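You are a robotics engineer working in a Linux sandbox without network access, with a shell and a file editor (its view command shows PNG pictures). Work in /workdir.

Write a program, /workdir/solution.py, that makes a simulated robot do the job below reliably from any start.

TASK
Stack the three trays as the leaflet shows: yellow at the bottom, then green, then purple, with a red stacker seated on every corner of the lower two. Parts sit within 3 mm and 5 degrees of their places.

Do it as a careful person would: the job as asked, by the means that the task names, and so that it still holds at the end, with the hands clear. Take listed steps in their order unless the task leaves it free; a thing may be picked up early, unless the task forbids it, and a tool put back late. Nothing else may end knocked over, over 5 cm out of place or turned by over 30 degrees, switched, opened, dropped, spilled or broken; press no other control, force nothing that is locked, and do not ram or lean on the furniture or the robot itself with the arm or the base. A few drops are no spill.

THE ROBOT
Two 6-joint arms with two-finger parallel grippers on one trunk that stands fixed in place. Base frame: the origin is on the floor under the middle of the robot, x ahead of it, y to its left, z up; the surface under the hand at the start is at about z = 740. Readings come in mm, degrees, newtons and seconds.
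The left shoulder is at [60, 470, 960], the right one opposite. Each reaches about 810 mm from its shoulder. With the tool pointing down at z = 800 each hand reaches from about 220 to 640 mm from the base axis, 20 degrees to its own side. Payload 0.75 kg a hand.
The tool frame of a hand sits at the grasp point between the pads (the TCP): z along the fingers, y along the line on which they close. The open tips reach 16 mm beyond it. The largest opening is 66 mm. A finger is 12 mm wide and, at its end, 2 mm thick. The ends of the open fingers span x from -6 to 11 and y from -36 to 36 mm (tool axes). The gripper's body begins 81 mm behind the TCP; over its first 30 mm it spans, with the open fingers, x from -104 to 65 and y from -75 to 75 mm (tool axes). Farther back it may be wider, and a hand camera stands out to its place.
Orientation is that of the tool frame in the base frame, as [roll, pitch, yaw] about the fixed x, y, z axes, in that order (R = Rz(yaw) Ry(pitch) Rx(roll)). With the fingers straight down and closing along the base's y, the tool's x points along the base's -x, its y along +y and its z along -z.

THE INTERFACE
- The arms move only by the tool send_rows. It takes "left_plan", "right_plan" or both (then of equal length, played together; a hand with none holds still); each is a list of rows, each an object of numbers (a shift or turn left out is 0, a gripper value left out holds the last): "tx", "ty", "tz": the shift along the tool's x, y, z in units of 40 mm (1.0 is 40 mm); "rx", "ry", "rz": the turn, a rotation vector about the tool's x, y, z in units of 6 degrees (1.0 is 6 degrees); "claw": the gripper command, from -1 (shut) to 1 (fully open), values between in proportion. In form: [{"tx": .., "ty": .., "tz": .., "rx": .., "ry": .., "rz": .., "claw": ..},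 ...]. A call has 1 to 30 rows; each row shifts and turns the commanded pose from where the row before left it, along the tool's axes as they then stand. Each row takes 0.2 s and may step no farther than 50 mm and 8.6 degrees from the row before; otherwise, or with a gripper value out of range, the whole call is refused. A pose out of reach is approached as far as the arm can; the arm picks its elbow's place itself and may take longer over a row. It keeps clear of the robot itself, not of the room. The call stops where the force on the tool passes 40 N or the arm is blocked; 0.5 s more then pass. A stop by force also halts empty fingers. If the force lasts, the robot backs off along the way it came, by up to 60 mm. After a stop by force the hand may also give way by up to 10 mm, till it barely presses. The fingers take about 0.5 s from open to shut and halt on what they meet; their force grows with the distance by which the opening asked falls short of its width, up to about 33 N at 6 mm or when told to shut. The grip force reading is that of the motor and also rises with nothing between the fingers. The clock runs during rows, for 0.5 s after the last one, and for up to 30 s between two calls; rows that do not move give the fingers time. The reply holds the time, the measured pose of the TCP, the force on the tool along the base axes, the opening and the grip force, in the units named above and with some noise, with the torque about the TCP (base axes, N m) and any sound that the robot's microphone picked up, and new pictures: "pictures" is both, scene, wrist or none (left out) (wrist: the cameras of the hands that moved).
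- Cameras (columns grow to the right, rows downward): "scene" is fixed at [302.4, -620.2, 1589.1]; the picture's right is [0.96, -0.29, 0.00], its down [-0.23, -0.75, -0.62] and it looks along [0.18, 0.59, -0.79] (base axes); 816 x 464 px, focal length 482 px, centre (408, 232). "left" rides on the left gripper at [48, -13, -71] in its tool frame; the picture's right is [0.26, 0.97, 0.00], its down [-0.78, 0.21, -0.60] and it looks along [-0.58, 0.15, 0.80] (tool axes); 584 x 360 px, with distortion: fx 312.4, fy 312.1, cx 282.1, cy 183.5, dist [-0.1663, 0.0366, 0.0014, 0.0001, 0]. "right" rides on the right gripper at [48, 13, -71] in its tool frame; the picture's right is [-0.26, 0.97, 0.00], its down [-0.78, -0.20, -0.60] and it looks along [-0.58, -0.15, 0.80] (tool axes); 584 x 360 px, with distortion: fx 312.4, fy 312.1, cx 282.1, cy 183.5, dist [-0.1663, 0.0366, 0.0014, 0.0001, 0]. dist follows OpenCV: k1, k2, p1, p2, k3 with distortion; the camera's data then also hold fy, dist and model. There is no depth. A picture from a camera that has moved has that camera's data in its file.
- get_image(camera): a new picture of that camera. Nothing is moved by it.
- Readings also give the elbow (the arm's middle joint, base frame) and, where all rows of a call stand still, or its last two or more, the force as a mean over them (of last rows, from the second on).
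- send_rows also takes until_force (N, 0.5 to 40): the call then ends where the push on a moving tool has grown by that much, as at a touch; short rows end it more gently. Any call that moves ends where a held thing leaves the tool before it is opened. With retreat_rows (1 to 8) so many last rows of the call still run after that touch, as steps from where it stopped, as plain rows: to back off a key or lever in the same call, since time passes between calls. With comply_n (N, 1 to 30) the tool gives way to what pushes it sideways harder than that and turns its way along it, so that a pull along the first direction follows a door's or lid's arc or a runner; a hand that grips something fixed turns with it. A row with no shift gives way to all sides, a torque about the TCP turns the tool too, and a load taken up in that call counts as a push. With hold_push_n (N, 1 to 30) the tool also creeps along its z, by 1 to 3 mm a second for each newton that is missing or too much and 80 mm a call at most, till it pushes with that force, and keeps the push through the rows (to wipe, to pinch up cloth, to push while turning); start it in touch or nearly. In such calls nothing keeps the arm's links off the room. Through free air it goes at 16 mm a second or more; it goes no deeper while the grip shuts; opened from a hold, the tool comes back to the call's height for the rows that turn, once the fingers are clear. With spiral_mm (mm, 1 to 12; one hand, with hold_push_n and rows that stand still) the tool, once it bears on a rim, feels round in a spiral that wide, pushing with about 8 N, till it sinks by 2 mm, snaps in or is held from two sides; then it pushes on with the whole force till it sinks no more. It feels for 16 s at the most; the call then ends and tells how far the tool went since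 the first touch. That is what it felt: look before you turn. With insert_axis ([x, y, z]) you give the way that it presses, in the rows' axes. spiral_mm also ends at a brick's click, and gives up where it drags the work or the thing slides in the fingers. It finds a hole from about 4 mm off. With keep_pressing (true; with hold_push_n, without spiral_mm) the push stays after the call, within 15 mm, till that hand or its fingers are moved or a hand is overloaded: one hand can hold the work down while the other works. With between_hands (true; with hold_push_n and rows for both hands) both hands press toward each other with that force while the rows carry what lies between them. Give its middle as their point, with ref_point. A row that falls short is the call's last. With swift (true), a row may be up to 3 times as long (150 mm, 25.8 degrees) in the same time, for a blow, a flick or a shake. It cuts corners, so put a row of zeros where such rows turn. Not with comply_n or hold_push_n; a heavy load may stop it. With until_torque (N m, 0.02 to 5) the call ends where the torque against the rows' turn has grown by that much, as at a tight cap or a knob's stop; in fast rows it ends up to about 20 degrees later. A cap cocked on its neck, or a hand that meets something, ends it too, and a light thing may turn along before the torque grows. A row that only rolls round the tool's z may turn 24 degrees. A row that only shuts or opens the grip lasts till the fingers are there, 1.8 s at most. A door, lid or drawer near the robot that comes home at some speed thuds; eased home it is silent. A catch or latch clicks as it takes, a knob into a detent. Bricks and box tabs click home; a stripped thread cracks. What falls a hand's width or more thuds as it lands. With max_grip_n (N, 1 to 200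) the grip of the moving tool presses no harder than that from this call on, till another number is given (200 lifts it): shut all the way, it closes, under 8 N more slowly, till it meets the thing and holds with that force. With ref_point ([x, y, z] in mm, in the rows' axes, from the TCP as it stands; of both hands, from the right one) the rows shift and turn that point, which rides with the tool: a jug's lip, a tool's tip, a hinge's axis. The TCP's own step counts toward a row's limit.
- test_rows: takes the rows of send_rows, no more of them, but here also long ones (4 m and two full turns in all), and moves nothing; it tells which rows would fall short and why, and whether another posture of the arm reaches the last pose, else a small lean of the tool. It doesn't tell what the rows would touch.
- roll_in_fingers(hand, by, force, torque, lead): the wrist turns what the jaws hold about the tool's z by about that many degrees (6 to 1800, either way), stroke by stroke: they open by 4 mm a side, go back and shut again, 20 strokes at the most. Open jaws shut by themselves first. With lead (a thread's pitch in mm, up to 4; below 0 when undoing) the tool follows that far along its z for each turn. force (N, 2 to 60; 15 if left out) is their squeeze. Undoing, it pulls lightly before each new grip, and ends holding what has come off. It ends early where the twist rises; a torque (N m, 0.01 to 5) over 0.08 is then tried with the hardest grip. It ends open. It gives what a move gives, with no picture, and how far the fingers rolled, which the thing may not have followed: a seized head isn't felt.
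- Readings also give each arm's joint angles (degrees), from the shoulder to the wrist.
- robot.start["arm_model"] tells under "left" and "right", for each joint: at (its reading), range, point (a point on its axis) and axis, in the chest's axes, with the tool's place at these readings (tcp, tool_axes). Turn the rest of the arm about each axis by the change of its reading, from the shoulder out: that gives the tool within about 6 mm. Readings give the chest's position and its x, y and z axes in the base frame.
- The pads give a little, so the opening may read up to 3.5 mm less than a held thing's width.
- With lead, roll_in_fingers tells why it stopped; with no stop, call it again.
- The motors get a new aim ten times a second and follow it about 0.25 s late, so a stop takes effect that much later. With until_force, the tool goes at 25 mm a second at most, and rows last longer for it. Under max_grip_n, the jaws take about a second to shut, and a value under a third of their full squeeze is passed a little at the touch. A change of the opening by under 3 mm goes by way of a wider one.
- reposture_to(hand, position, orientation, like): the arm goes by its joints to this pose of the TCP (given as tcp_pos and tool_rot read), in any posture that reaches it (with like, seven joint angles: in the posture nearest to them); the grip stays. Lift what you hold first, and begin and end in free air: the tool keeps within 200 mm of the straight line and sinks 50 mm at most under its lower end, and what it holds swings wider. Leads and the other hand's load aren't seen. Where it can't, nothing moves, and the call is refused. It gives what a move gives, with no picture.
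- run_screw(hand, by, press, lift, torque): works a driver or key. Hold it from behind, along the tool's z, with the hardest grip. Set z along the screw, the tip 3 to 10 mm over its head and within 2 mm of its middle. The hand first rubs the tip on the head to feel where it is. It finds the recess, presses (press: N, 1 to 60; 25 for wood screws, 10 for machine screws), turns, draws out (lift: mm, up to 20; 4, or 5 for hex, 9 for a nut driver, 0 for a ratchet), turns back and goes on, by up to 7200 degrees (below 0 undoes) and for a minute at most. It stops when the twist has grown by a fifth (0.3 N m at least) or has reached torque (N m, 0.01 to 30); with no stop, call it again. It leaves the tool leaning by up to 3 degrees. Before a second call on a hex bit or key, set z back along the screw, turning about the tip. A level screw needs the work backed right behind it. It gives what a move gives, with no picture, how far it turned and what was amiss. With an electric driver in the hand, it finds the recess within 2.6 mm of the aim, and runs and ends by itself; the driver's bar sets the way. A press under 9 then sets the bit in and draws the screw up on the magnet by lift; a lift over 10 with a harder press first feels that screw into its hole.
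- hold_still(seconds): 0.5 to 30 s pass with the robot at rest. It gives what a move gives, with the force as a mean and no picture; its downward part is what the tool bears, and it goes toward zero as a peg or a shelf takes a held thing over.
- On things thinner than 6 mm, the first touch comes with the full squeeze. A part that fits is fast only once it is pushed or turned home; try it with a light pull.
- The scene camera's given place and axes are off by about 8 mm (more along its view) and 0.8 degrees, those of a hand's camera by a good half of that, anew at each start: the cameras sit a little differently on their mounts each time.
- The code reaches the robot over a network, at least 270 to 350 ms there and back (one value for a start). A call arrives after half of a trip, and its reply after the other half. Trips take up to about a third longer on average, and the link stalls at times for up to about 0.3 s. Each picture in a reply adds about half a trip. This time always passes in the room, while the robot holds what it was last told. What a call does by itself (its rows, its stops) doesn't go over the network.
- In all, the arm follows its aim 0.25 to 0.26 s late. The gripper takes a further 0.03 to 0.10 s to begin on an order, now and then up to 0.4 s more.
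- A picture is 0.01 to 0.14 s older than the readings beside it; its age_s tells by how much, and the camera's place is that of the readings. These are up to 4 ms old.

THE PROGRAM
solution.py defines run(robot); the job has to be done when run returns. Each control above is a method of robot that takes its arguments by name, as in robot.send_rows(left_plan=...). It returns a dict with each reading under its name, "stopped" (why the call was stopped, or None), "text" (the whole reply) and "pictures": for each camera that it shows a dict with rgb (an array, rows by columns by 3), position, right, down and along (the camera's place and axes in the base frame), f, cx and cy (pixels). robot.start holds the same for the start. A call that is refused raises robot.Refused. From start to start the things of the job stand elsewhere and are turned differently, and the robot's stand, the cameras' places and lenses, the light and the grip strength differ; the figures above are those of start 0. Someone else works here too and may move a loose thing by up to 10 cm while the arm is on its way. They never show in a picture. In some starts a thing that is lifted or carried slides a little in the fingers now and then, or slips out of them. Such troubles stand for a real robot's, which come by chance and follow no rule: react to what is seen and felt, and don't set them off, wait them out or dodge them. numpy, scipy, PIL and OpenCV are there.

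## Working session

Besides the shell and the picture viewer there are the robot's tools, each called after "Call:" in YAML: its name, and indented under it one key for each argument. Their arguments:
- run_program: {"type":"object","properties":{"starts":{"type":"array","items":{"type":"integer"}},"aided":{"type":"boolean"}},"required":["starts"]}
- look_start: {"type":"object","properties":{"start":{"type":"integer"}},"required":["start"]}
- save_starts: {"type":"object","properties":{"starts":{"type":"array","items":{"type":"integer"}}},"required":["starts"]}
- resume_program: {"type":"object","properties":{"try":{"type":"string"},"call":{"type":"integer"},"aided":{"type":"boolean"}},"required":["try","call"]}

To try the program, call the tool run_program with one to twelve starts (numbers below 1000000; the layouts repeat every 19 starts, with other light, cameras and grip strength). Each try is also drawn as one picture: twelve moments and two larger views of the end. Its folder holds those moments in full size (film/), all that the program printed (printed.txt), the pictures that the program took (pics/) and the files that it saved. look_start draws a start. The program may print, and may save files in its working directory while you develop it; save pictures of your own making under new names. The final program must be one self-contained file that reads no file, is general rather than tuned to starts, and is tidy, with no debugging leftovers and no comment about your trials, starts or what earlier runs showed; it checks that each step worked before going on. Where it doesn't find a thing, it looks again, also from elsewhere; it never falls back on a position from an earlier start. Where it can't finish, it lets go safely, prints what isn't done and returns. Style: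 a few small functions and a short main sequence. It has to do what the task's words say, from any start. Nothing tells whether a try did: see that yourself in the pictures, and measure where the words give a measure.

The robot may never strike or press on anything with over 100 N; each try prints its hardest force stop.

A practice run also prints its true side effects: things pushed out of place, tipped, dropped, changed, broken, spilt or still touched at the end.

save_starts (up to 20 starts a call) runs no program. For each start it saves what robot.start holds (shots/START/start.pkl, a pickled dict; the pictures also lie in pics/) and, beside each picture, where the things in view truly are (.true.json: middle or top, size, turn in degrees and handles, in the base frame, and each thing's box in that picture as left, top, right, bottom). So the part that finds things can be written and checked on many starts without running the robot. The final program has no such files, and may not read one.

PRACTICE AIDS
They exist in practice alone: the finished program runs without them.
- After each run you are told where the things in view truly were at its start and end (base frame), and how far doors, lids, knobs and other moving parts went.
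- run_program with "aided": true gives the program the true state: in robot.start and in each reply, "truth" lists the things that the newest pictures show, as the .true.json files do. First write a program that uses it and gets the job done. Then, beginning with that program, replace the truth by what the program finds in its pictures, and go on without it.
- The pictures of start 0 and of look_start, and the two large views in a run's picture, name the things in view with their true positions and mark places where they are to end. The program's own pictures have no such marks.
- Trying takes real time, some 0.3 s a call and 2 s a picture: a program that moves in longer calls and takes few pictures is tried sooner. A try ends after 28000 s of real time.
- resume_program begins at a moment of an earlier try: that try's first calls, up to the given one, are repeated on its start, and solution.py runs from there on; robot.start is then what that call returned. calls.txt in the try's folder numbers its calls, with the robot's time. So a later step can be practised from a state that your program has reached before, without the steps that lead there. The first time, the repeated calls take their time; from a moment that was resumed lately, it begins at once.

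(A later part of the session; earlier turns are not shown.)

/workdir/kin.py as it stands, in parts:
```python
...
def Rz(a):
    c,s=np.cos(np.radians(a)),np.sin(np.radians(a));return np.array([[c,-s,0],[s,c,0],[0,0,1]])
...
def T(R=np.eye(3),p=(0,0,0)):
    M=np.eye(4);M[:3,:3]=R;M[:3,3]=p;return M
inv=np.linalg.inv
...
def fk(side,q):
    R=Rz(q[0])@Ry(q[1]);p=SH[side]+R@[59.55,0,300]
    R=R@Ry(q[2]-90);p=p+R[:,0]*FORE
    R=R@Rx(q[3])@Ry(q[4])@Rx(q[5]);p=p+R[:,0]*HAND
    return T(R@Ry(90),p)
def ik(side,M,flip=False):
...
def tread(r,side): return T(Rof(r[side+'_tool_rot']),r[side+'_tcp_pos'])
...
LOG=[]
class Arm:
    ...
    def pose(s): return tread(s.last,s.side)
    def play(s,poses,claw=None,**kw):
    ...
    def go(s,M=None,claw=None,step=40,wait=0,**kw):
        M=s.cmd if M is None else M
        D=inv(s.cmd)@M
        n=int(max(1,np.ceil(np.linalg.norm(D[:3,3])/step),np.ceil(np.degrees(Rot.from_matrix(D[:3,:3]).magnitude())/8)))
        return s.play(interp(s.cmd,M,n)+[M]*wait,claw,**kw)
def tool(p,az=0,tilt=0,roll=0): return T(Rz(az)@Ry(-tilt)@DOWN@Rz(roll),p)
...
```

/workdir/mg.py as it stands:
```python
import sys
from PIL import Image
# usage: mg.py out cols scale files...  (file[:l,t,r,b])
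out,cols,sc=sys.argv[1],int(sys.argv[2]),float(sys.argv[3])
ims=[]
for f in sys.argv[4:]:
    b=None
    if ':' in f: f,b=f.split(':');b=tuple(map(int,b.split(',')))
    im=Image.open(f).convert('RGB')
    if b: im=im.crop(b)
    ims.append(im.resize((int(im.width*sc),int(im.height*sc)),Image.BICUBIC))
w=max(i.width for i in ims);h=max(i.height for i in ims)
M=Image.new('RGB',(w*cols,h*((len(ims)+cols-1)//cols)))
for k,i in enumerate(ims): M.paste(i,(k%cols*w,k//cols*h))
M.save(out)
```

View /workdir/v/a.png

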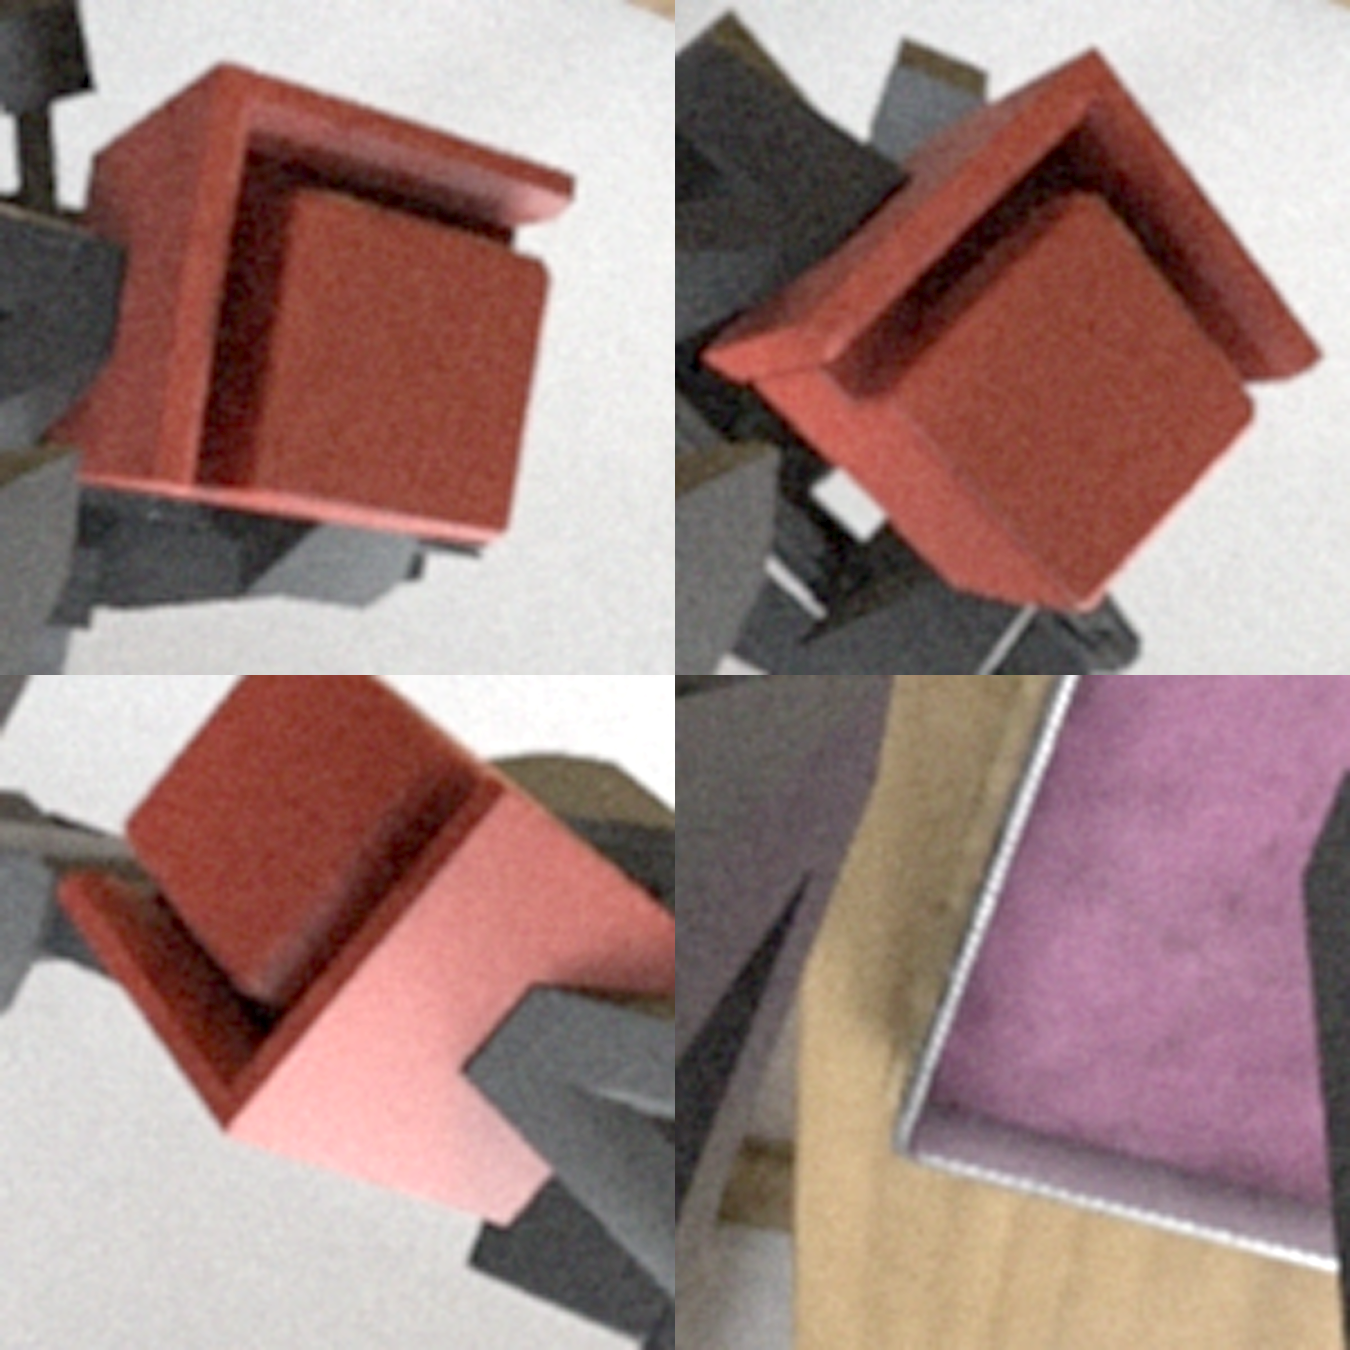

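```bash
cd /workdir; python3 mg.py v/b.png 4 0.72 shots/{1,2,3,4,5,6,7,8,9,10,11,12,13,14,15,16,17,18}/pics/000_left.png shots/{4,15}/pics/000_right.png; python3 -c "
import pickle
for s in range(0,19,3):
    d=pickle.load(open(f'shots/{s}/start.pkl','rb'))
    from kin import *
    for c in('left','right'):
        p=d['pictures'][c];C=inv(tread(d,c))@T(np.c_[p['right'],p['down'],p['along']],p['position'])
        print(s,c,p['f'],p['fy'],p['cx'],p['cy'],list(map(float,p['dist'])),p['rgb'].shape,C[:3,3],C[:3,2])
"
```

```text
0 left 312.4 312.1 282.1 183.5 [-0.1663, 0.0366, 0.0014, 0.0001, 0.0] (360, 584, 3) [ 46.9  -12.74 -71.13] [-0.58  0.15  0.8 ]
0 right 312.4 312.1 282.1 183.5 [-0.1663, 0.0366, 0.0014, 0.0001, 0.0] (360, 584, 3) [ 47.13  13.51 -71.4 ] [-0.58 -0.15  0.8 ]
3 left 312.4 312.1 282.1 183.5 [-0.1663, 0.0366, 0.0014, 0.0001, 0.0] (360, 584, 3) [ 47.   -12.56 -71.2 ] [-0.58  0.15  0.8 ]
3 right 312.4 312.1 282.1 183.5 [-0.1663, 0.0366, 0.0014, 0.0001, 0.0] (360, 584, 3) [ 47.27  13.19 -71.55] [-0.58 -0.15  0.8 ]
6 left 312.4 312.1 282.1 183.5 [-0.1663, 0.0366, 0.0014, 0.0001, 0.0] (360, 584, 3) [ 48.   -13.49 -71.38] [-0.58  0.15  0.8 ]
6 right 312.4 312.1 282.1 183.5 [-0.1663, 0.0366, 0.0014, 0.0001, 0.0] (360, 584, 3) [ 47.35  11.95 -71.35] [-0.58 -0.15  0.8 ]
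9 left 312.4 312.1 282.1 183.5 [-0.1663, 0.0366, 0.0014, 0.0001, 0.0] (360, 584, 3) [ 48.   -13.26 -71.  ] [-0.58  0.15  0.8 ]
9 right 312.4 312.1 282.1 183.5 [-0.1663, 0.0366, 0.0014, 0.0001, 0.0] (360, 584, 3) [ 47.7   12.33 -71.42] [-0.58 -0.15  0.8 ]
12 left 312.4 312.1 282.1 183.5 [-0.1663, 0.0366, 0.0014, 0.0001, 0.0] (360, 584, 3) [ 47.1  -12.95 -71.12] [-0.58  0.15  0.8 ]
12 right 312.4 312.1 282.1 183.5 [-0.1663, 0.0366, 0.0014, 0.0001, 0.0] (360, 584, 3) [ 46.98  12.58 -71.36] [-0.58 -0.15  0.8 ]
15 left 312.4 312.1 282.1 183.5 [-0.1663, 0.0366, 0.0014, 0.0001, 0.0] (360, 584, 3) [ 48.82 -13.39 -70.99] [-0.58  0.15  0.8 ]
15 right 312.4 312.1 282.1 183.5 [-0.1663, 0.0366, 0.0014, 0.0001, 0.0] (360, 584, 3) [ 47.98  11.66 -71.59] [-0.58 -0.15  0.8 ]
18 left 312.4 312.1 282.1 183.5 [-0.1663, 0.0366, 0.0014, 0.0001, 0.0] (360, 584, 3) [ 48.97 -12.44 -71.19] [-0.58  0.15  0.8 ]
18 right 312.4 312.1 282.1 183.5 [-0.1663, 0.0366, 0.0014, 0.0001, 0.0] (360, 584, 3) [ 49.03  12.16 -71.6 ] [-0.58 -0.15  0.8 ]
```

View /workdir/v/b.png

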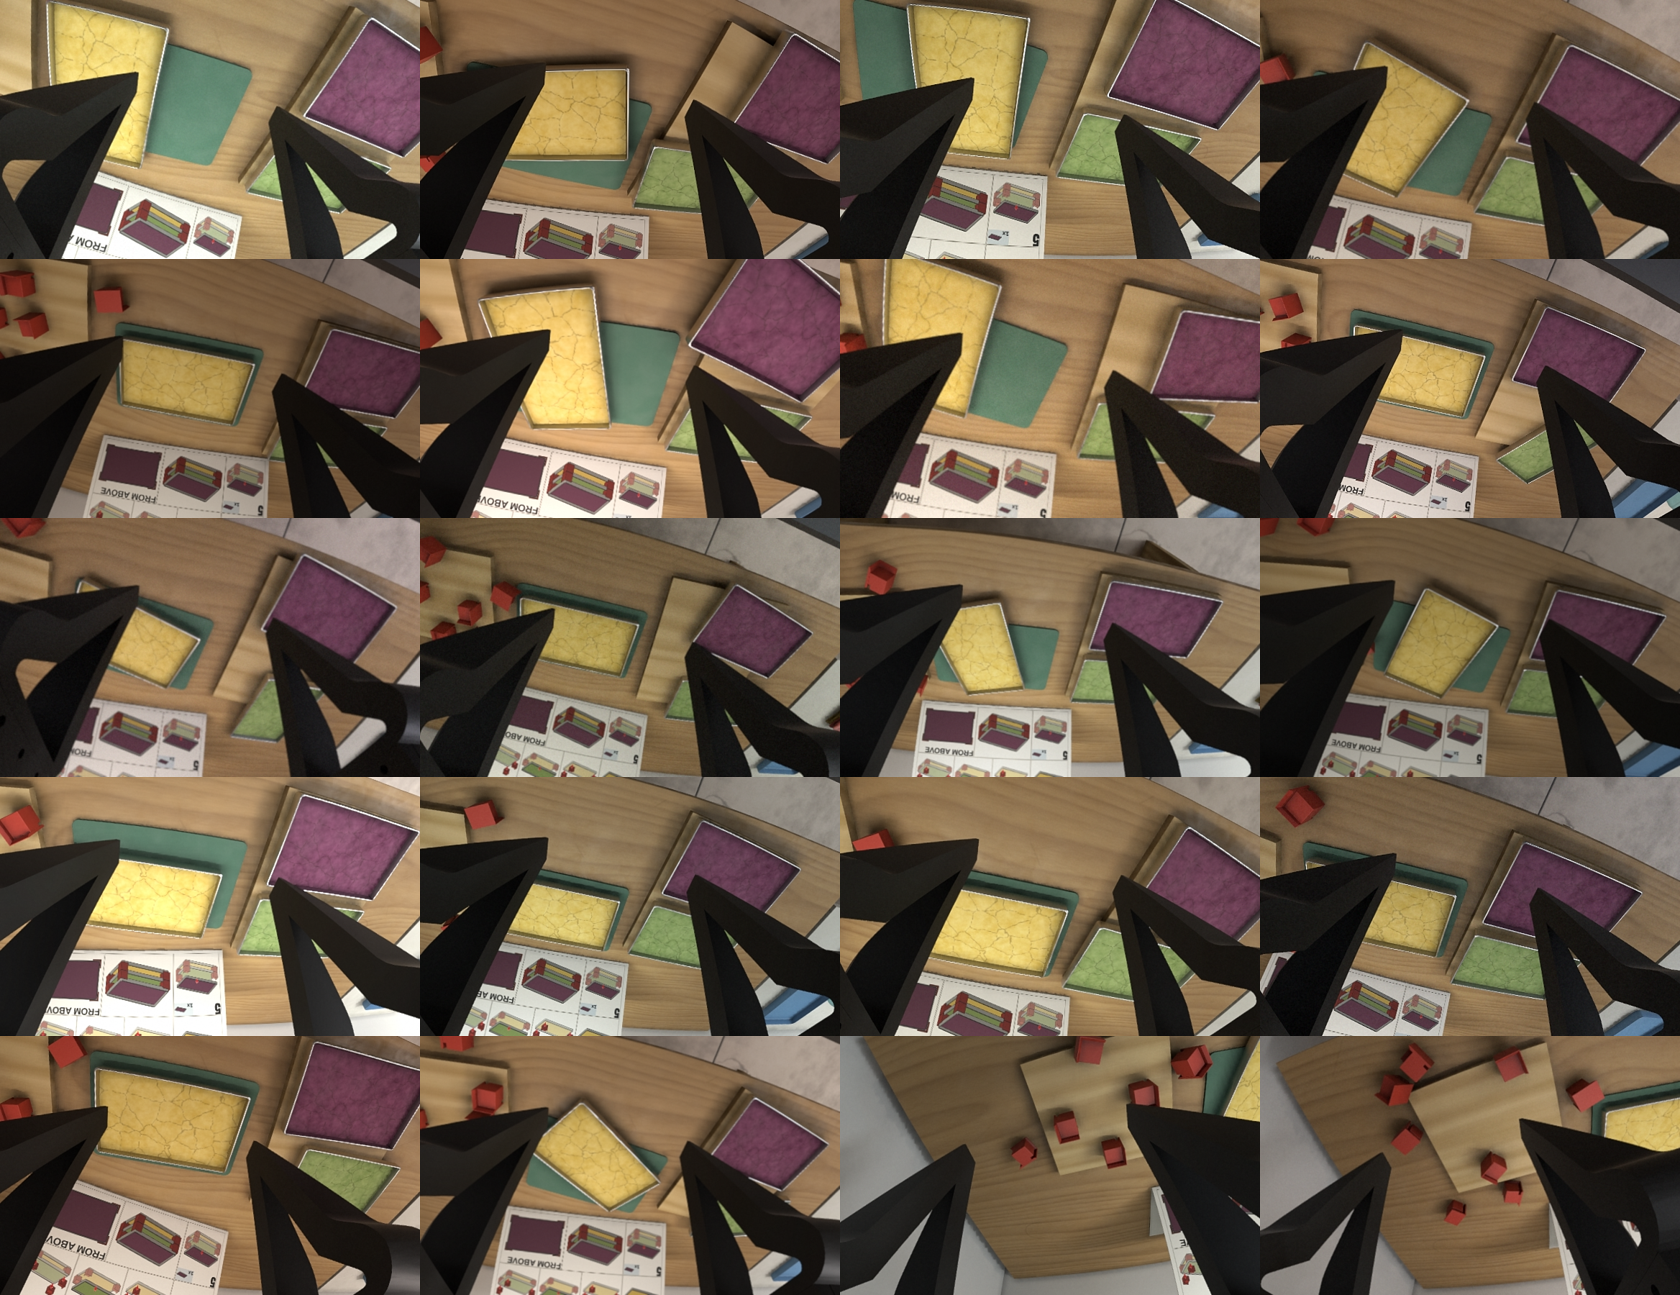

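```bash
cd /workdir; cat >> kin.py <<'E'
def jgo(a,M,wait=3,**kw):
    q0=ik(a.side,a.cmd);q1=ik(a.side,M)
    n=2
    while True:
        P=[fk(a.side,q0+(q1-q0)*i/n) for i in range(n+1)]
        if all(np.linalg.norm((A-B)[:3,3])<48 and np.degrees(Rot.from_matrix(A[:3,:3].T@B[:3,:3]).magnitude())<8.4 for A,B in zip(P,P[1:])): break
        n+=1
    return a.play(P[1:]+[M]*wait,**kw)
def okq(q): return q is not None and q[1]<66 and q[2]>32 and q[2]<160 and abs(q[3])<110 and 15<q[4]<115 and abs(q[5])<165
CAM={'left':np.array([48,-13,-71.]),'right':np.array([48,13,-71.])}
def viewpose(side,target,dist,az,tilt,roll):
    M=tool([0,0,0],az,tilt,roll);d=np.array([0,0,28.])-CAM[side];d/=np.linalg.norm(d)
    M[:3,3]=np.array(target)-M[:3,:3]@(CAM[side]+d*dist);return M
E
cat > solution.py <<'E'
import sys; sys.path.insert(0,'/workdir')
from kin import *
def run(robot):
  try:
    rng=np.random.default_rng(0)
    A=Arm(robot,'right');L=Arm(robot,'left');LOG.append(robot.start)
    park={'left':tool([300,400,1000]),'right':tool([300,-400,1000])}
    jgo(L,park['left']);r=jgo(A,park['right'],pictures='both')
    tr=r['truth'];get=lambda n:[t for t in tr if n in t['name']]
    for a,names in((L,['egg']*12+['pea']*3+['berry']*3),(A,['egg']*14)):
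        for n in names:
            while True:
                M=viewpose(a.side,get(n)[0]['centre'],rng.uniform(170,340),rng.uniform(-180,180),rng.uniform(0,45),rng.uniform(-180,180))
                if okq(ik(a.side,M)) and M[2,3]>850 and (M@[-104,0,-90,1])[0]<660 and M[0,3]<630: break
            jgo(a,M,pictures='wrist')
        a.go(claw=0,wait=3,pictures='wrist');a.go(claw=-1,wait=3,pictures='wrist');a.go(claw=1)
        jgo(a,park[a.side])
    for p in([380,-200,930],[380,-400,930],[520,-400,930],[520,-220,930]):
        jgo(A,tool(p),pictures='wrist')
    for t in get('corner'):
        c=np.array(t['centre']);az=np.degrees(np.arctan2(c[1]+470,c[0]-60))
        for k in range(3000):
            M=viewpose('right',c,rng.uniform(130,190),az+rng.uniform(-50,50),rng.uniform(-20,40),rng.uniform(-60,60))
            if okq(ik('right',M)) and M[2,3]>835: jgo(A,M,pictures='wrist');break
  finally:
    pickle.dump(LOG,open('log.pkl','wb'))
E
```

```text
(no output)
```

Call:
run_program:
  starts: [4,9,15,6]
  aided: true

```text
start 4: the program ran to its end; ended at 216 s after 58 calls; force stops 0; side effects: none; picture: runs/006_start4/film.png
truly, at the start (base frame, mm): egg tray middle [524.0, -35.0, 755.0], turned 164.0 degrees; pea soup tray middle [570.0, 268.0, 765.0], turned -91.0 degrees; berry puree tray middle [394.0, 270.0, 765.0], turned -91.0 degrees; corner stacker middle [460.0, -197.0, 767.0], turned -152.0 degrees; corner stacker middle [411.0, -352.0, 776.0], turned -20.0 degrees; corner stacker middle [317.0, -412.0, 761.0], turned 98.0 degrees; corner stacker middle [497.0, -278.0, 776.0], turned -175.0 degrees; corner stacker middle [525.0, -407.0, 776.0], turned 94.0 degrees; corner stacker middle [590.0, -178.0, 760.0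], turned 161.0 degrees; corner stacker middle [595.0, -333.0, 776.0], turned -176.0 degrees; corner stacker middle [571.0, -500.0, 757.0], turned 137.0 degrees; green mat middle [548.0, -18.0, 742.0], turned -89.0 degrees; stacker board middle [521.0, -335.0, 747.0], turned -86.0 degrees; tray board middle [482.0, 269.0, 747.0], turned -91.0 degrees
truly, at the end (base frame, mm): egg tray middle [524.0, -35.0, 755.0], turned 164.0 degrees; pea soup tray middle [570.0, 268.0, 765.0], turned -91.0 degrees; berry puree tray middle [394.0, 270.0, 765.0], turned -91.0 degrees; corner stacker middle [460.0, -197.0, 767.0], turned -152.0 degrees; corner stacker middle [411.0, -352.0, 776.0], turned -20.0 degrees; corner stacker middle [317.0, -412.0, 761.0], turned 98.0 degrees; corner stacker middle [497.0, -278.0, 776.0], turned -175.0 degrees; corner stacker middle [525.0, -407.0, 776.0], turned 94.0 degrees; corner stacker middle [590.0, -178.0, 760.0], turned 161.0 degrees; corner stacker middle [595.0, -333.0, 776.0], turned -176.0 degrees; corner stacker middle [571.0, -500.0, 757.0], turned 137.0 degrees; stacker board middle [521.0, -335.0, 747.0], turned -86.0 degrees; tray board middle [482.0, 269.0, 747.0], turned -91.0 degrees

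start 9: the program ran to its end; ended at 214 s after 58 calls; force stops 0; side effects: none; picture: runs/006_start9/film.png
truly, at the start (base frame, mm): egg tray middle [525.0, 54.0, 755.0], turned 73.0 degrees; pea soup tray middle [652.0, 418.0, 764.0], turned -1.0 degrees; berry puree tray middle [376.0, 416.0, 765.0], turned 84.0 degrees; corner stacker middle [340.0, -140.0, 761.0], turned 135.0 degrees; corner stacker middle [342.0, -222.0, 761.0], turned 55.0 degrees; corner stacker middle [429.0, -301.0, 776.0], turned 5.0 degrees; corner stacker middle [512.0, -159.0, 776.0], turned 174.0 degrees; corner stacker middle [511.0, -247.0, 776.0], turned 12.0 degrees; corner stacker middle [561.0, -145.0, 776.0], turned -11.0 degrees; corner stacker middle [575.0, -239.0, 776.0], turned -6.0 degrees; corner stacker middle [568.0, -310.0, 776.0], turned -96.0 degrees; stacker board middle [504.0, -231.0, 747.0], turned -96.0 degrees; green mat middle [534.0, 66.0, 742.0], turned -96.0 degrees; tray board middle [478.0, 394.0, 747.0], turned -94.0 degrees
truly, at the end (base frame, mm): egg tray middle [525.0, 54.0, 755.0], turned 73.0 degrees; pea soup tray middle [652.0, 418.0, 764.0], turned -1.0 degrees; berry puree tray middle [376.0, 416.0, 765.0], turned 84.0 degrees; corner stacker middle [340.0, -140.0, 761.0], turned 135.0 degrees; corner stacker middle [342.0, -222.0, 761.0], turned 55.0 degrees; corner stacker middle [429.0, -301.0, 776.0], turned 5.0 degrees; corner stacker middle [511.0, -247.0, 776.0], turned 12.0 degrees; corner stacker middle [561.0, -145.0, 776.0], turned -11.0 degrees; corner stacker middle [575.0, -239.0, 776.0], turned -6.0 degrees; corner stacker middle [568.0, -310.0, 776.0], turned -96.0 degrees; stacker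 board middle [504.0, -231.0, 747.0], turned -96.0 degrees; tray board middle [478.0, 394.0, 747.0], turned -94.0 degrees; green mat middle [534.0, 66.0, 742.0], turned -96.0 degrees

start 15: the program ran to its end; ended at 198 s after 55 calls; force stops 0; side effects: none; picture: runs/006_start15/film.png
truly, at the start (base frame, mm): egg tray middle [552.0, -38.0, 755.0], turned -87.0 degrees; pea soup tray middle [561.0, 244.0, 765.0], turned -93.0 degrees; berry puree tray middle [396.0, 283.0, 765.0], turned -96.0 degrees; corner stacker middle [378.0, -315.0, 776.0], turned -74.0 degrees; corner stacker middle [349.0, -452.0, 757.0], turned -60.0 degrees; corner stacker middle [379.0, -495.0, 767.0], turned 142.0 degrees; corner stacker middle [448.0, -198.0, 757.0], turned -29.0 degrees; corner stacker middle [470.0, -509.0, 757.0], turned 152.0 degrees; corner stacker middle [643.0, -338.0, 757.0], turned 109.0 degrees; corner stacker middle [554.0, -366.0, 776.0], turned 46.0 degrees; corner stacker middle [677.0, -472.0, 757.0], turned -132.0 degrees; green mat middle [552.0, -38.0, 742.0], turned -87.0 degrees; stacker board middle [491.0, -353.0, 747.0], turned -82.0 degrees; tray board middle [483.0, 274.0, 747.0], turned -96.0 degrees
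truly, at the end (base frame, mm): egg tray middle [552.0, -38.0, 755.0], turned -87.0 degrees; pea soup tray middle [561.0, 244.0, 765.0], turned -93.0 degrees; berry puree tray middle [396.0, 283.0, 765.0], turned -96.0 degrees; corner stacker middle [378.0, -315.0, 776.0], turned -74.0 degrees; corner stacker middle [349.0, -452.0, 757.0], turned -60.0 degrees; corner stacker middle [379.0, -495.0, 767.0], turned 142.0 degrees; corner stacker middle [448.0, -198.0, 757.0], turned -29.0 degrees; corner stacker middle [470.0, -509.0, 757.0], turned 152.0 degrees; corner stacker middle [643.0, -338.0, 757.0], turned 109.0 degrees; corner stacker middle [554.0, -366.0, 776.0], turned 46.0 degrees; corner stacker middle [677.0, -472.0, 757.0], turned -132.0 degrees; stacker board middle [491.0, -353.0, 747.0], turned -82.0 degrees; tray board middle [483.0, 274.0, 747.0], turned -96.0 degrees

start 6: the program ran to its end; ended at 196 s after 56 calls; force stops 0; side effects: none; picture: runs/006_start6/film.png
truly, at the start (base frame, mm): egg tray middle [501.0, -82.0, 755.0], turned 15.0 degrees; pea soup tray middle [554.0, 250.0, 765.0], turned -91.0 degrees; berry puree tray middle [362.0, 217.0, 765.0], turned 78.0 degrees; corner stacker middle [300.0, -304.0, 757.0], turned -13.0 degrees; corner stacker middle [400.0, -336.0, 776.0], turned 3.0 degrees; corner stacker middle [415.0, -495.0, 761.0], turned -179.0 degrees; corner stacker middle [469.0, -280.0, 776.0], turned -61.0 degrees; corner stacker middle [473.0, -353.0, 776.0], turned 113.0 degrees; corner stacker middle [625.0, -235.0, 757.0], turned -134.0 degrees; corner stacker middle [544.0, -328.0, 776.0], turned 3.0 degrees; corner stacker middle [616.0, -395.0, 769.0], turned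 56.0 degrees; green mat middle [511.0, -45.0, 742.0], turned -86.0 degrees; stacker board middle [472.0, -331.0, 747.0], turned -87.0 degrees; tray board middle [466.0, 252.0, 747.0], turned -91.0 degrees
truly, at the end (base frame, mm): egg tray middle [501.0, -82.0, 755.0], turned 15.0 degrees; pea soup tray middle [554.0, 250.0, 765.0], turned -91.0 degrees; berry puree tray middle [362.0, 217.0, 765.0], turned 78.0 degrees; corner stacker middle [300.0, -304.0, 757.0], turned -13.0 degrees; corner stacker middle [400.0, -336.0, 776.0], turned 3.0 degrees; corner stacker middle [415.0, -495.0, 761.0], turned -179.0 degrees; corner stacker middle [469.0, -280.0, 776.0], turned -61.0 degrees; corner stacker middle [473.0, -353.0, 776.0], turned 113.0 degrees; corner stacker middle [625.0, -235.0, 757.0], turned -134.0 degrees; corner stacker middle [544.0, -328.0, 776.0], turned 3.0 degrees; corner stacker middle [616.0, -395.0, 769.0], turned 56.0 degrees; stacker board middle [472.0, -331.0, 747.0], turned -87.0 degrees; tray board middle [466.0, 252.0, 747.0], turned -91.0 degrees; green mat middle [511.0, -45.0, 742.0], turned -86.0 degrees; stacking leaflet middle [811.0, -42.0, 873.0], turned -93.0 degrees
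```

```bash
cd /workdir; ls runs
```

```text
002_start1
003_start0
004_start0
005_start0
006_start15
006_start4
006_start6
006_start9
```

```bash
cd /workdir
python3 -c "
from kin import *
from PIL import Image
ims=[]
for s in (4,9,15,6):
    L=[r for r in pickle.load(open(f'runs/006_start{s}/log.pkl','rb'))[1:] if r.get('pictures')]
    print(len(L))
    for k in (3,24,44,46):
        r=L[k];ims.append(r['pictures'][r['side']]['rgb'])
M=np.vstack([np.hstack(ims[i:i+4]) for i in range(0,16,4)])
Image.fromarray(cv2.resize(M,None,fx=.75,fy=.75,interpolation=cv2.INTER_AREA)).save('v/a.png')
import json
for nm in('egg','pea','berry','mat','corner','stacker b'):
  o=[]
  for s in range(19):
    d=pickle.load(open(f'shots/{s}/start.pkl','rb'))
    for c in('left','right'):
      for t in json.load(open(f'shots/{s}/pics/000_{c}.true.json'))['things']:
        if nm in t['name']:
            l,u,r,b=t['box'];im=d['pictures'][c]['rgb'];x,y=(l+r)//2,(u+b)//2
            p=np.median(im[max(y-3,0):y+4,max(x-3,0):x+4].reshape(-1,3),0)
            if p.max()>55:o.append(cv2.cvtColor(p.astype('uint8')[None,None],cv2.COLOR_RGB2HSV)[0,0])
  o=np.array(o).astype(int);o[:,0]=(o[:,0]+60)%180-60;print(nm,len(o),np.percentile(o,[3,15,50,85,97],axis=0).T.round().tolist())
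"
```

```text
49
49
49
49
egg 29 [[20.0, 21.0, 23.0, 24.0, 31.0], [104.0, 120.0, 135.0, 142.0, 146.0], [148.0, 183.0, 209.0, 227.0, 255.0]]Traceback (most recent call last):
  File "<string>", line 20, in <module>
    l,u,r,b=t['box'];im=d['pictures'][c]['rgb'];x,y=(l+r)//2,(u+b)//2
            ~^^^^^^^
KeyError: 'box'
```

View /workdir/v/a.png

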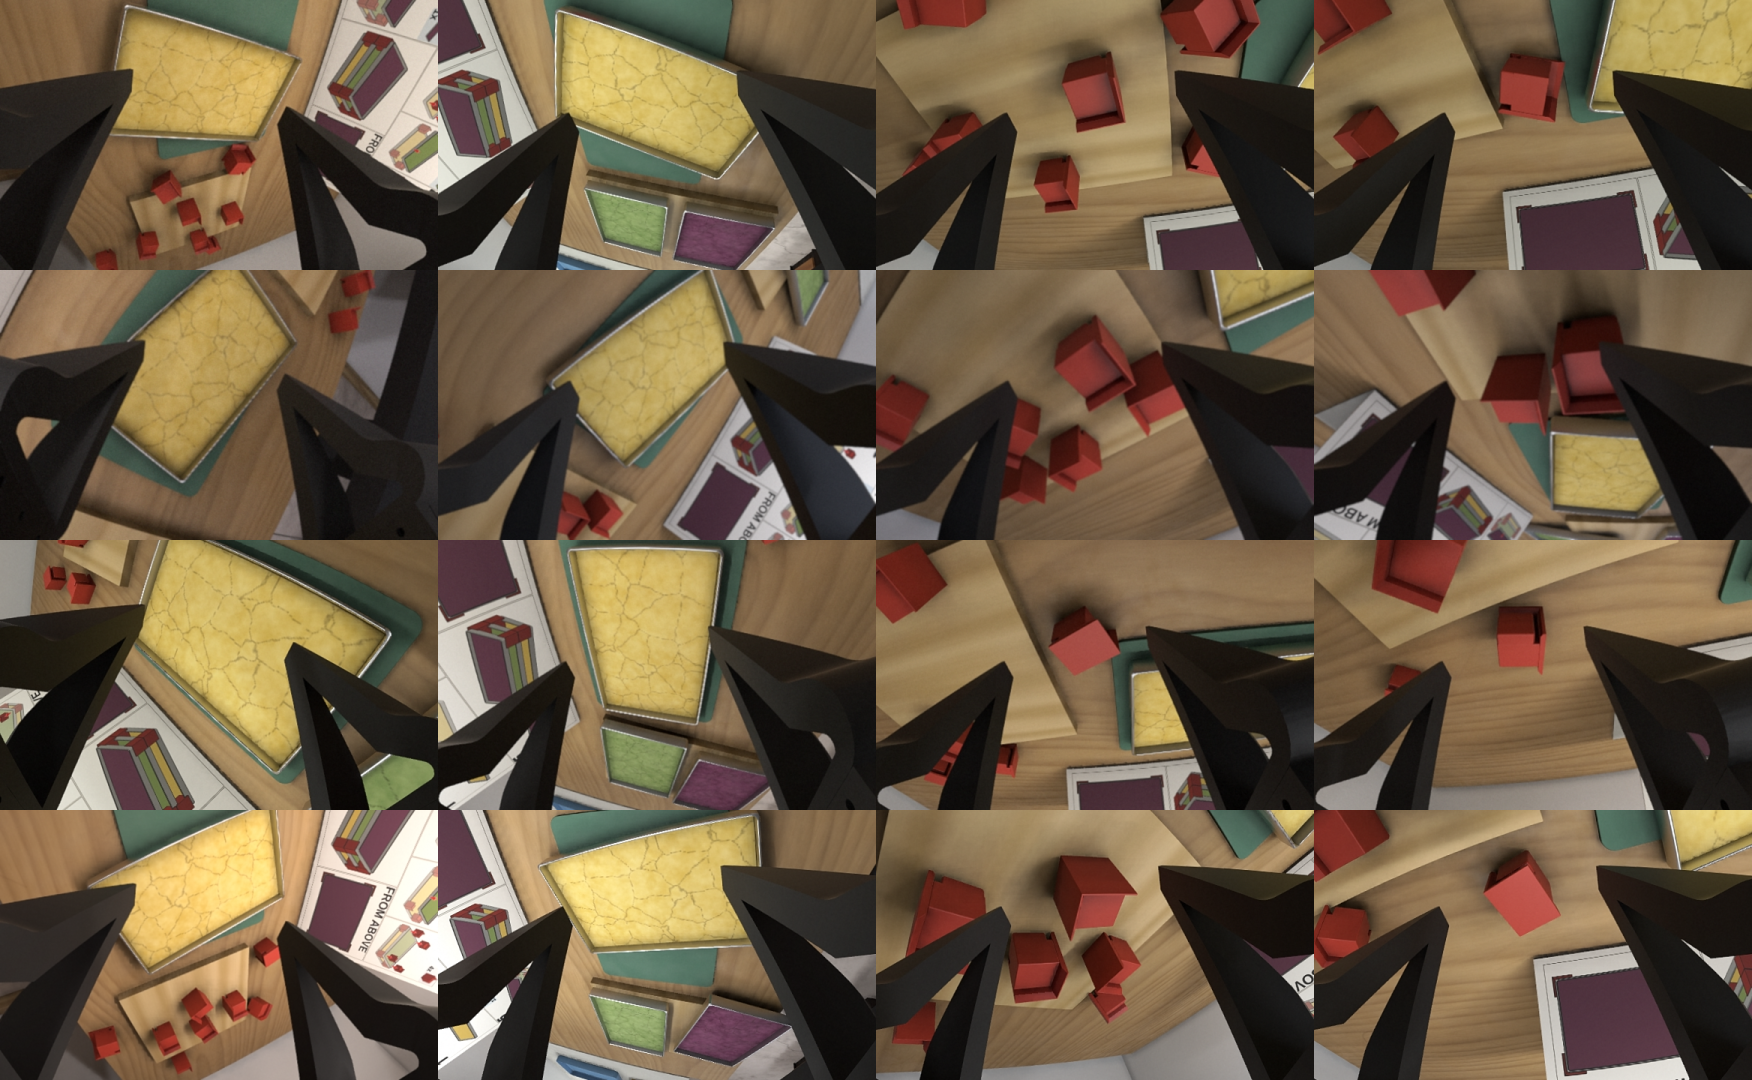

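```bash
cd /workdir; python3 -c "
from kin import *
from PIL import Image
import glob
H=np.zeros((180,256))
ims=[]
for s in range(19):
    d=pickle.load(open(f'shots/{s}/start.pkl','rb'));ims+=[d['pictures'][c]['rgb'] for c in('left','right')]
for s in (4,9,15,6):
    ims+=[p['rgb'] for r in pickle.load(open(f'runs/006_start{s}/log.pkl','rb'))[3::3] for c,p in r.get('pictures',{}).items() if c!='scene']
for im in ims:
    h=cv2.cvtColor(cv2.GaussianBlur(im,(0,0),1.2).astype('f4')/255,cv2.COLOR_RGB2HSV);m=h[...,2]>.16
    H+=np.histogram2d((h[...,0][m]+90)%360,h[...,1][m],bins=(180,256),range=((0,300),(0,1)))[0]
I=cv2.resize((np.log1p(H.T)/np.log1p(H.max())*255).astype('uint8'),(1200,600),interpolation=0);I=cv2.applyColorMap(I,cv2.COLORMAP_TURBO)
for h in range(-90,210,15): cv2.putText(I,str(h),((h+90)*4,595),0,.4,(255,255,255));I[::4,(h+90)*4]=255
for s in range(10): cv2.putText(I,str(s/10),(0,s*60+12),0,.4,(255,255,255));I[s*60,::4]=255
cv2.imwrite('v/a.png',I)
"
```

```text
(no output)
```

View /workdir/v/a.png

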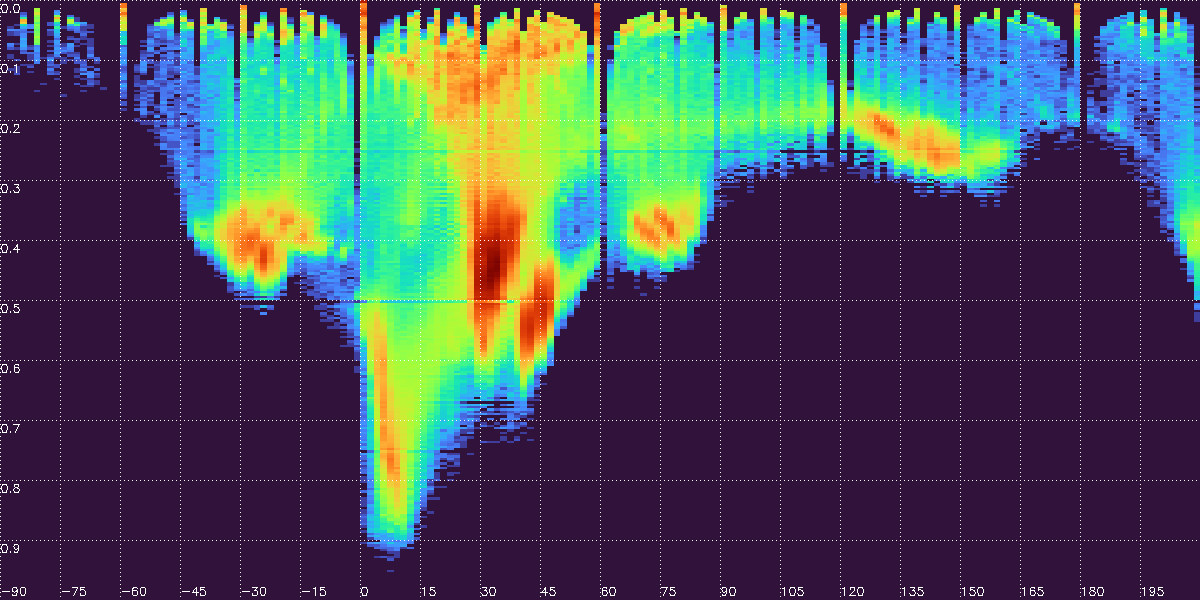

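```bash
cd /workdir; cat > vis.py <<'E'
from kin import *
def act(M,X): return X@M[:3,:3].T+M[:3,3]
def twist(v): return T(cv2.Rodrigues(np.radians(np.asarray(v[3:],float)))[0],v[:3])
def untwist(M): return np.r_[M[:3,3],np.degrees(Rot.from_matrix(M[:3,:3]).as_rotvec())]
class View:
    def __init__(s,r,side):
        p=r['pictures'][side];s.side=side;s.rgb=p['rgb'];s.tool=tread(r,side)
        s.C=T(Rot.from_matrix(np.c_[p['right'],p['down'],p['along']]).as_matrix(),p['position'])
        s.lens=np.r_[p['f'],p['fy'],p['cx'],p['cy'],p['dist'][:4]]
        s.im=cv2.GaussianBlur(s.rgb.astype('f4'),(0,0),.7)
        h,sa,v=cv2.split(cv2.cvtColor(cv2.GaussianBlur(s.im,(0,0),.8),cv2.COLOR_RGB2HSV));h=(h+90)%360-90
        s.mask={'yellow':(h+40*(sa-.5)>39)&(h>36)&(h<56)&(sa>.38)&(v>70),'green':(h>60)&(h<98)&(sa>.28)&(v>40),'purple':(h>-55)&(h<-6)&(sa>.27)&(v>30),
          'red':(h>-6)&(h<17)&(sa>.45)&(v>30),'mat':(h>105)&(h<175)&(sa>.14)&(v>40)}
        s.dark=cv2.morphologyEx(((v<60)&(v*sa<11)).astype('u1'),cv2.MORPH_OPEN,np.ones((5,5)))
    def proj(s,X,lens=None):
        fx,fy,cx,cy,k1,k2,p1,p2=s.lens if lens is None else lens
        z=np.maximum(X[...,2],1);x=X[...,0]/z;y=X[...,1]/z;r=x*x+y*y;k=1+k1*r+k2*r*r
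        return np.stack([fx*(x*k+2*p1*x*y+p2*(r+2*x*x))+cx,fy*(y*k+p1*(r+2*y*y)+2*p2*x*y)+cy],-1)
def sample(im,uv,out=0):
    uv=np.clip(uv,-99,9999).astype('f4');sh=uv.shape[:-1];uv=uv.reshape(-1,sh[-1],2)
    return cv2.remap(im,uv,None,cv2.INTER_LINEAR,borderValue=out).reshape(sh+im.shape[2:])
def rimpts(a=119.3,b=74.3):
    c=np.array([[a,b,0],[-a,b,0],[-a,-b,0],[a,-b,0]]);return [(c[i],c[(i+1)%4]) for i in range(4)]
def rim_marks(v,P,w):
    white=np.log(v.im.min(2)+15);block=cv2.dilate(v.dark|v.mask['red'].astype('u1'),np.ones((7,7))).astype('f4');block[:3]=block[-3:]=1;block[:,:3]=block[:,-3:]=1
    out=[]
    for a,b in rimpts():
        X=a+(b-a)*np.linspace(.03,.97,70)[:,None];Xc=act(P,X);u=v.proj(Xc);d=v.proj(act(P,X+(b-a)*.001))-u
        n=d[:,::-1]*[1,-1]/np.linalg.norm(d,axis=1)[:,None]
        o=np.arange(-w-2,w+2.1,.5);U=u[:,None]+o[:,None]*n[:,None]
        g=(np.hypot(2.2,1.5*312/np.maximum(Xc[:,2],30))[:,None]*n)[:,None]
        c,l,r=sample(white,U),sample(white,U-g),sample(white,U+g)
        R=(c-(l+r)/2-.25*abs(l-r))*(sample(block,U,1)==0)
        S=np.clip(R,0,.5);t=np.linspace(0,1,len(X));k=np.arange(4,len(o)-4,2)
        idx=np.rint(k[:,None,None]*(1-t)+k[None,:,None]*t).astype(int).reshape(-1,len(t));ar=np.arange(len(t))
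        line=idx[S[ar,idx].sum(1).argmax()]
        near=line[:,None]+np.arange(-3,4);j=near[ar,R[ar[:,None],near].argmax(1)]
        y0,y1,y2=R[ar,j-1],R[ar,j],R[ar,j+1];ok=(y1>.06)&(y1>=y0)&(y1>=y2)&(y0!=0)&(y2!=0)
        off=o[j]+.25*(y0-y2)/np.minimum(y0-2*y1+y2,-1e-6)
        out.append(np.c_[X,u+off[:,None]*n,n][ok])
    return np.vstack(out)
def solve(f,x,n=4,eps=1e-3):
    for _ in range(n):
        r=f(x);J=np.array([(f(x+e)-r)/eps for e in np.eye(len(x))*eps]).T
        x=x-np.linalg.lstsq(J,r,rcond=None)[0]
    return x,J
def mres(v,P,m,lens=None): return ((v.proj(act(P,m[:,:3]),lens)-m[:,3:5])*m[:,5:7]).sum(1)
def soft(r,c): return np.sign(r)*c*np.sqrt(np.log1p((r/c)**2))
def fit_tray(v,P,ws=(24,6,3)):
    for w in ws:
        m=rim_marks(v,P,w)
        x,J=solve(lambda x:np.r_[soft(mres(v,P@twist(x),m),w/4),x*[.02,.02,.02,.1,.1,.1]],np.zeros(6));P=P@twist(x)
    return P,m,J
def draw(v,P,m=None,sc=1):
    im=cv2.resize(v.rgb,None,fx=sc,fy=sc,interpolation=cv2.INTER_CUBIC)
    for a,b in rimpts():
        for u in v.proj(act(P,a+(b-a)*np.linspace(0,1,30)[:,None])): cv2.circle(im,tuple(np.clip((u+.5)*sc,-99,9999).astype(int)),1,(255,0,0),-1)
    if m is not None:
        for u in m[:,3:5]: cv2.circle(im,tuple(((u+.5)*sc).astype(int)),1,(0,0,255),-1)
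    return im
def montage(ims,cols,f,sc=1):
    ims=list(ims)+[ims[0]*0]*(-len(ims)%cols)
    M=np.vstack([np.hstack(ims[i:i+cols]) for i in range(0,len(ims),cols)])
    cv2.imwrite(f,cv2.resize(M,None,fx=sc,fy=sc,interpolation=cv2.INTER_AREA)[...,::-1])
E
cat > c1.py <<'E'
from vis import *
D={}
for s in (4,9,15,6):
    L=[r for r in pickle.load(open(f'runs/006_start{s}/log.pkl','rb'))[1:] if r.get('pictures')]
    tr={t['name'][:3]:t for t in L[0]['truth']};ims=[];D[s]=[]
    for r,n in zip(L[1:],['egg']*12+['pea']*3+['ber']*3+[0,0]+['egg']*14):
        if not n: continue
        v=View(r,r['side']);W=T(Rz(tr[n]['yaw']),np.array(tr[n]['centre'])+[0,0,10]);P0=inv(v.C)@W
        col=v.mask[{'egg':'yellow','pea':'green','ber':'purple'}[n]].astype('f4')*2-1;col[v.dark>0]=0
        g=np.mgrid[-115:116:10,-70:71:10,-10:-9].reshape(3,-1).T
        P1=max((twist([0,0,0,a,b,c])@P0 for a in range(-8,9) for b in range(-8,9) for c in(-3,0,3)),key=lambda P:sample(col,v.proj(act(P,g))).sum())
        P,m,J=fit_tray(v,P1,(14,6,3));ims.append(draw(v,P,m))
        if s==4:print(r['side'],len(m),round(np.std(mres(v,P,m)),2),untwist(inv(v.tool)@W@inv(P)@inv(v.C)@v.tool),ik(v.side,v.tool).round())
        D[s].append(dict(side=v.side,n=n,W=W,P=P,m=m,J=J,tool=v.tool,C=v.C,cmd=r['cmd'],lens=v.lens))
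    montage(ims,6,f'v/c{s}.png',.5)
pickle.dump(D,open('cal.pkl','wb'))
E
time python3 c1.py
```

```text
left 97 1.19 [ 31.77 -33.5   35.71  -5.76  -7.58  -8.63] [-46.  28.  87.   8.  21. 162.]
left 223 0.25 [-3.5   4.11 -8.08  1.48  0.34 -4.54] [-49.  32.  79. -10.  44. -37.]
left 236 0.21 [ 3.29  0.78 -3.93  1.4  -2.44 -3.51] [-54.  34.  66.  20.  66.  44.]
left 134 0.49 [-10.85  -2.28  -9.66   1.29  -0.32  -4.9 ] [-36.  45.  67. -44.  52. -18.]
left 0 nan [-633.16  115.48  864.94  -15.62  139.91   93.23] [-61.  23. 101.  51.  41.   9.]
left 4 8.42 [ 70.83 -13.4  461.35 146.67  10.85 -15.43] [-41.  23.  99. -27.  30.  30.]
left 260 0.19 [-5.2  -1.29 -9.04  0.4   0.92 -4.85] [-49.  25.  85. -15.  36. -75.]
left 15 13.71 [ -58.89 -183.9   -79.    -15.27   12.12  -43.62] [-52.  25.  85.  32.  34. 124.]
left 193 0.31 [ 3.15  4.77 -4.54  2.31 -1.05 -3.98] [-53.  38.  69.  10.  56.  -0.]
left 187 0.14 [-3.35 -7.06 -1.82 -3.94 -1.15 -4.74] [-61.  52.  40.  36.  66. 146.]
left 184 0.38 [-8.89 -2.62 -8.78  0.37  0.02 -5.31] [-47.  36.  86. -30.  21. -69.]
left 278 0.17 [ 2.52 -2.32  0.75  2.26 -1.62 -1.78] [-73.  50.  43.  44.  94.  22.]
left 200 0.12 [ -2.48  -1.67 -10.59   2.51  -0.6   -3.12] [ -3.  33.  78. -37.  78. -13.]
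left 25 37.97 [-155.54    9.42   91.82  -10.89   23.89   -9.64] [-30.  10. 116.  34.  38.  26.]
left 95 2.95 [-19.78  82.    57.39  12.35  -0.46  -1.64] [-52.  27.  93.  38.  61. -94.]
left 186 0.12 [ 0.72  3.59 -6.56 -2.49 -1.54 -3.95] [-14.  11. 109. -12.  58. 139.]
left 27 37.39 [-37.75  69.52 -90.92  24.57   0.65  10.25] [ -12.   30.   89.  -31.   77. -112.]
left 198 0.68 [-12.65  -7.14   6.61  -4.27  -1.86  -4.6 ] [ -6. -21. 149. -31.  36.  87.]
right 231 0.17 [-5.25 -4.68  3.3   1.73 -0.34 -0.29] [ 55.  42.  49. -14.  90.  12.]
right 43 11.28 [-118.44   33.48   95.01   34.73   17.16   31.76] [ 45.  32.  90. -12.  38. -27.]
right 201 0.49 [ -9.16  12.1  -10.29   0.09   4.55  -1.21] [ 29.  28.  90.  19.  44. -86.]
right 179 1.44 [-2.05 -2.66  7.44  0.73  1.29 -1.42] [ 39.  30.  77.  -2.  59. -64.]
right 0 nan [ 322.92 -575.62  -95.23  -30.28   67.89   30.12] [ 40.  23. 102.  -1.  29. -42.]
right 204 0.82 [13.86 -6.51  2.91 -3.84 -0.18 -0.19] [  25.   55.   43.   26.   74. -138.]
right 197 0.19 [-4.42 -4.    5.73  1.69 -0.5  -0.46] [47. 45. 49.  0. 84. 18.]
right 274 0.27 [-5.23  2.21  1.3  -0.22 -2.   -0.67] [ 72.  48.  55. -35.  78.  89.]
right 191 1.12 [-6.51 -1.3   6.06 -0.4   0.85 -2.06] [  34.   17.  101.    2.   28. -117.]
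right 230 0.13 [-0.68 -3.16  6.71  1.07  1.55 -0.43] [ 39.  37.  52.  -5.  85. -63.]
right 248 0.23 [ 2.54  2.73  1.98 -1.3  -0.27 -1.49] [ 69.  39.  72. -47.  56. 161.]
right 9 34.41 [ -63.65 -183.83  172.43 -118.22   23.03  -61.29] [ 27.  57.  46.  38.  66. 147.]
right 0 nan [-285.94  246.54 -133.28   11.74  -27.29   23.31] [ 44.  35.  86. -18.  36. -75.]
right 147 1.25 [-3.34  0.26  5.81  2.69 -0.17  0.28] [42. 45. 42.  5. 93.  7.]
numpy/_core/_methods.py:222: RuntimeWarning: Degrees of freedom <= 0 for slice
  ret = _var(a, axis=axis, dtype=dtype, out=out, ddof=ddof,
numpy/_core/_methods.py:180: RuntimeWarning: invalid value encountered in divide
  arrmean = um.true_divide(arrmean, div, out=arrmean,
numpy/_core/_methods.py:214: RuntimeWarning: invalid value encountered in scalar divide
  ret = ret.dtype.type(ret / rcount)

real	0m13.882s
user	0m13.623s
sys	0m0.257s
```

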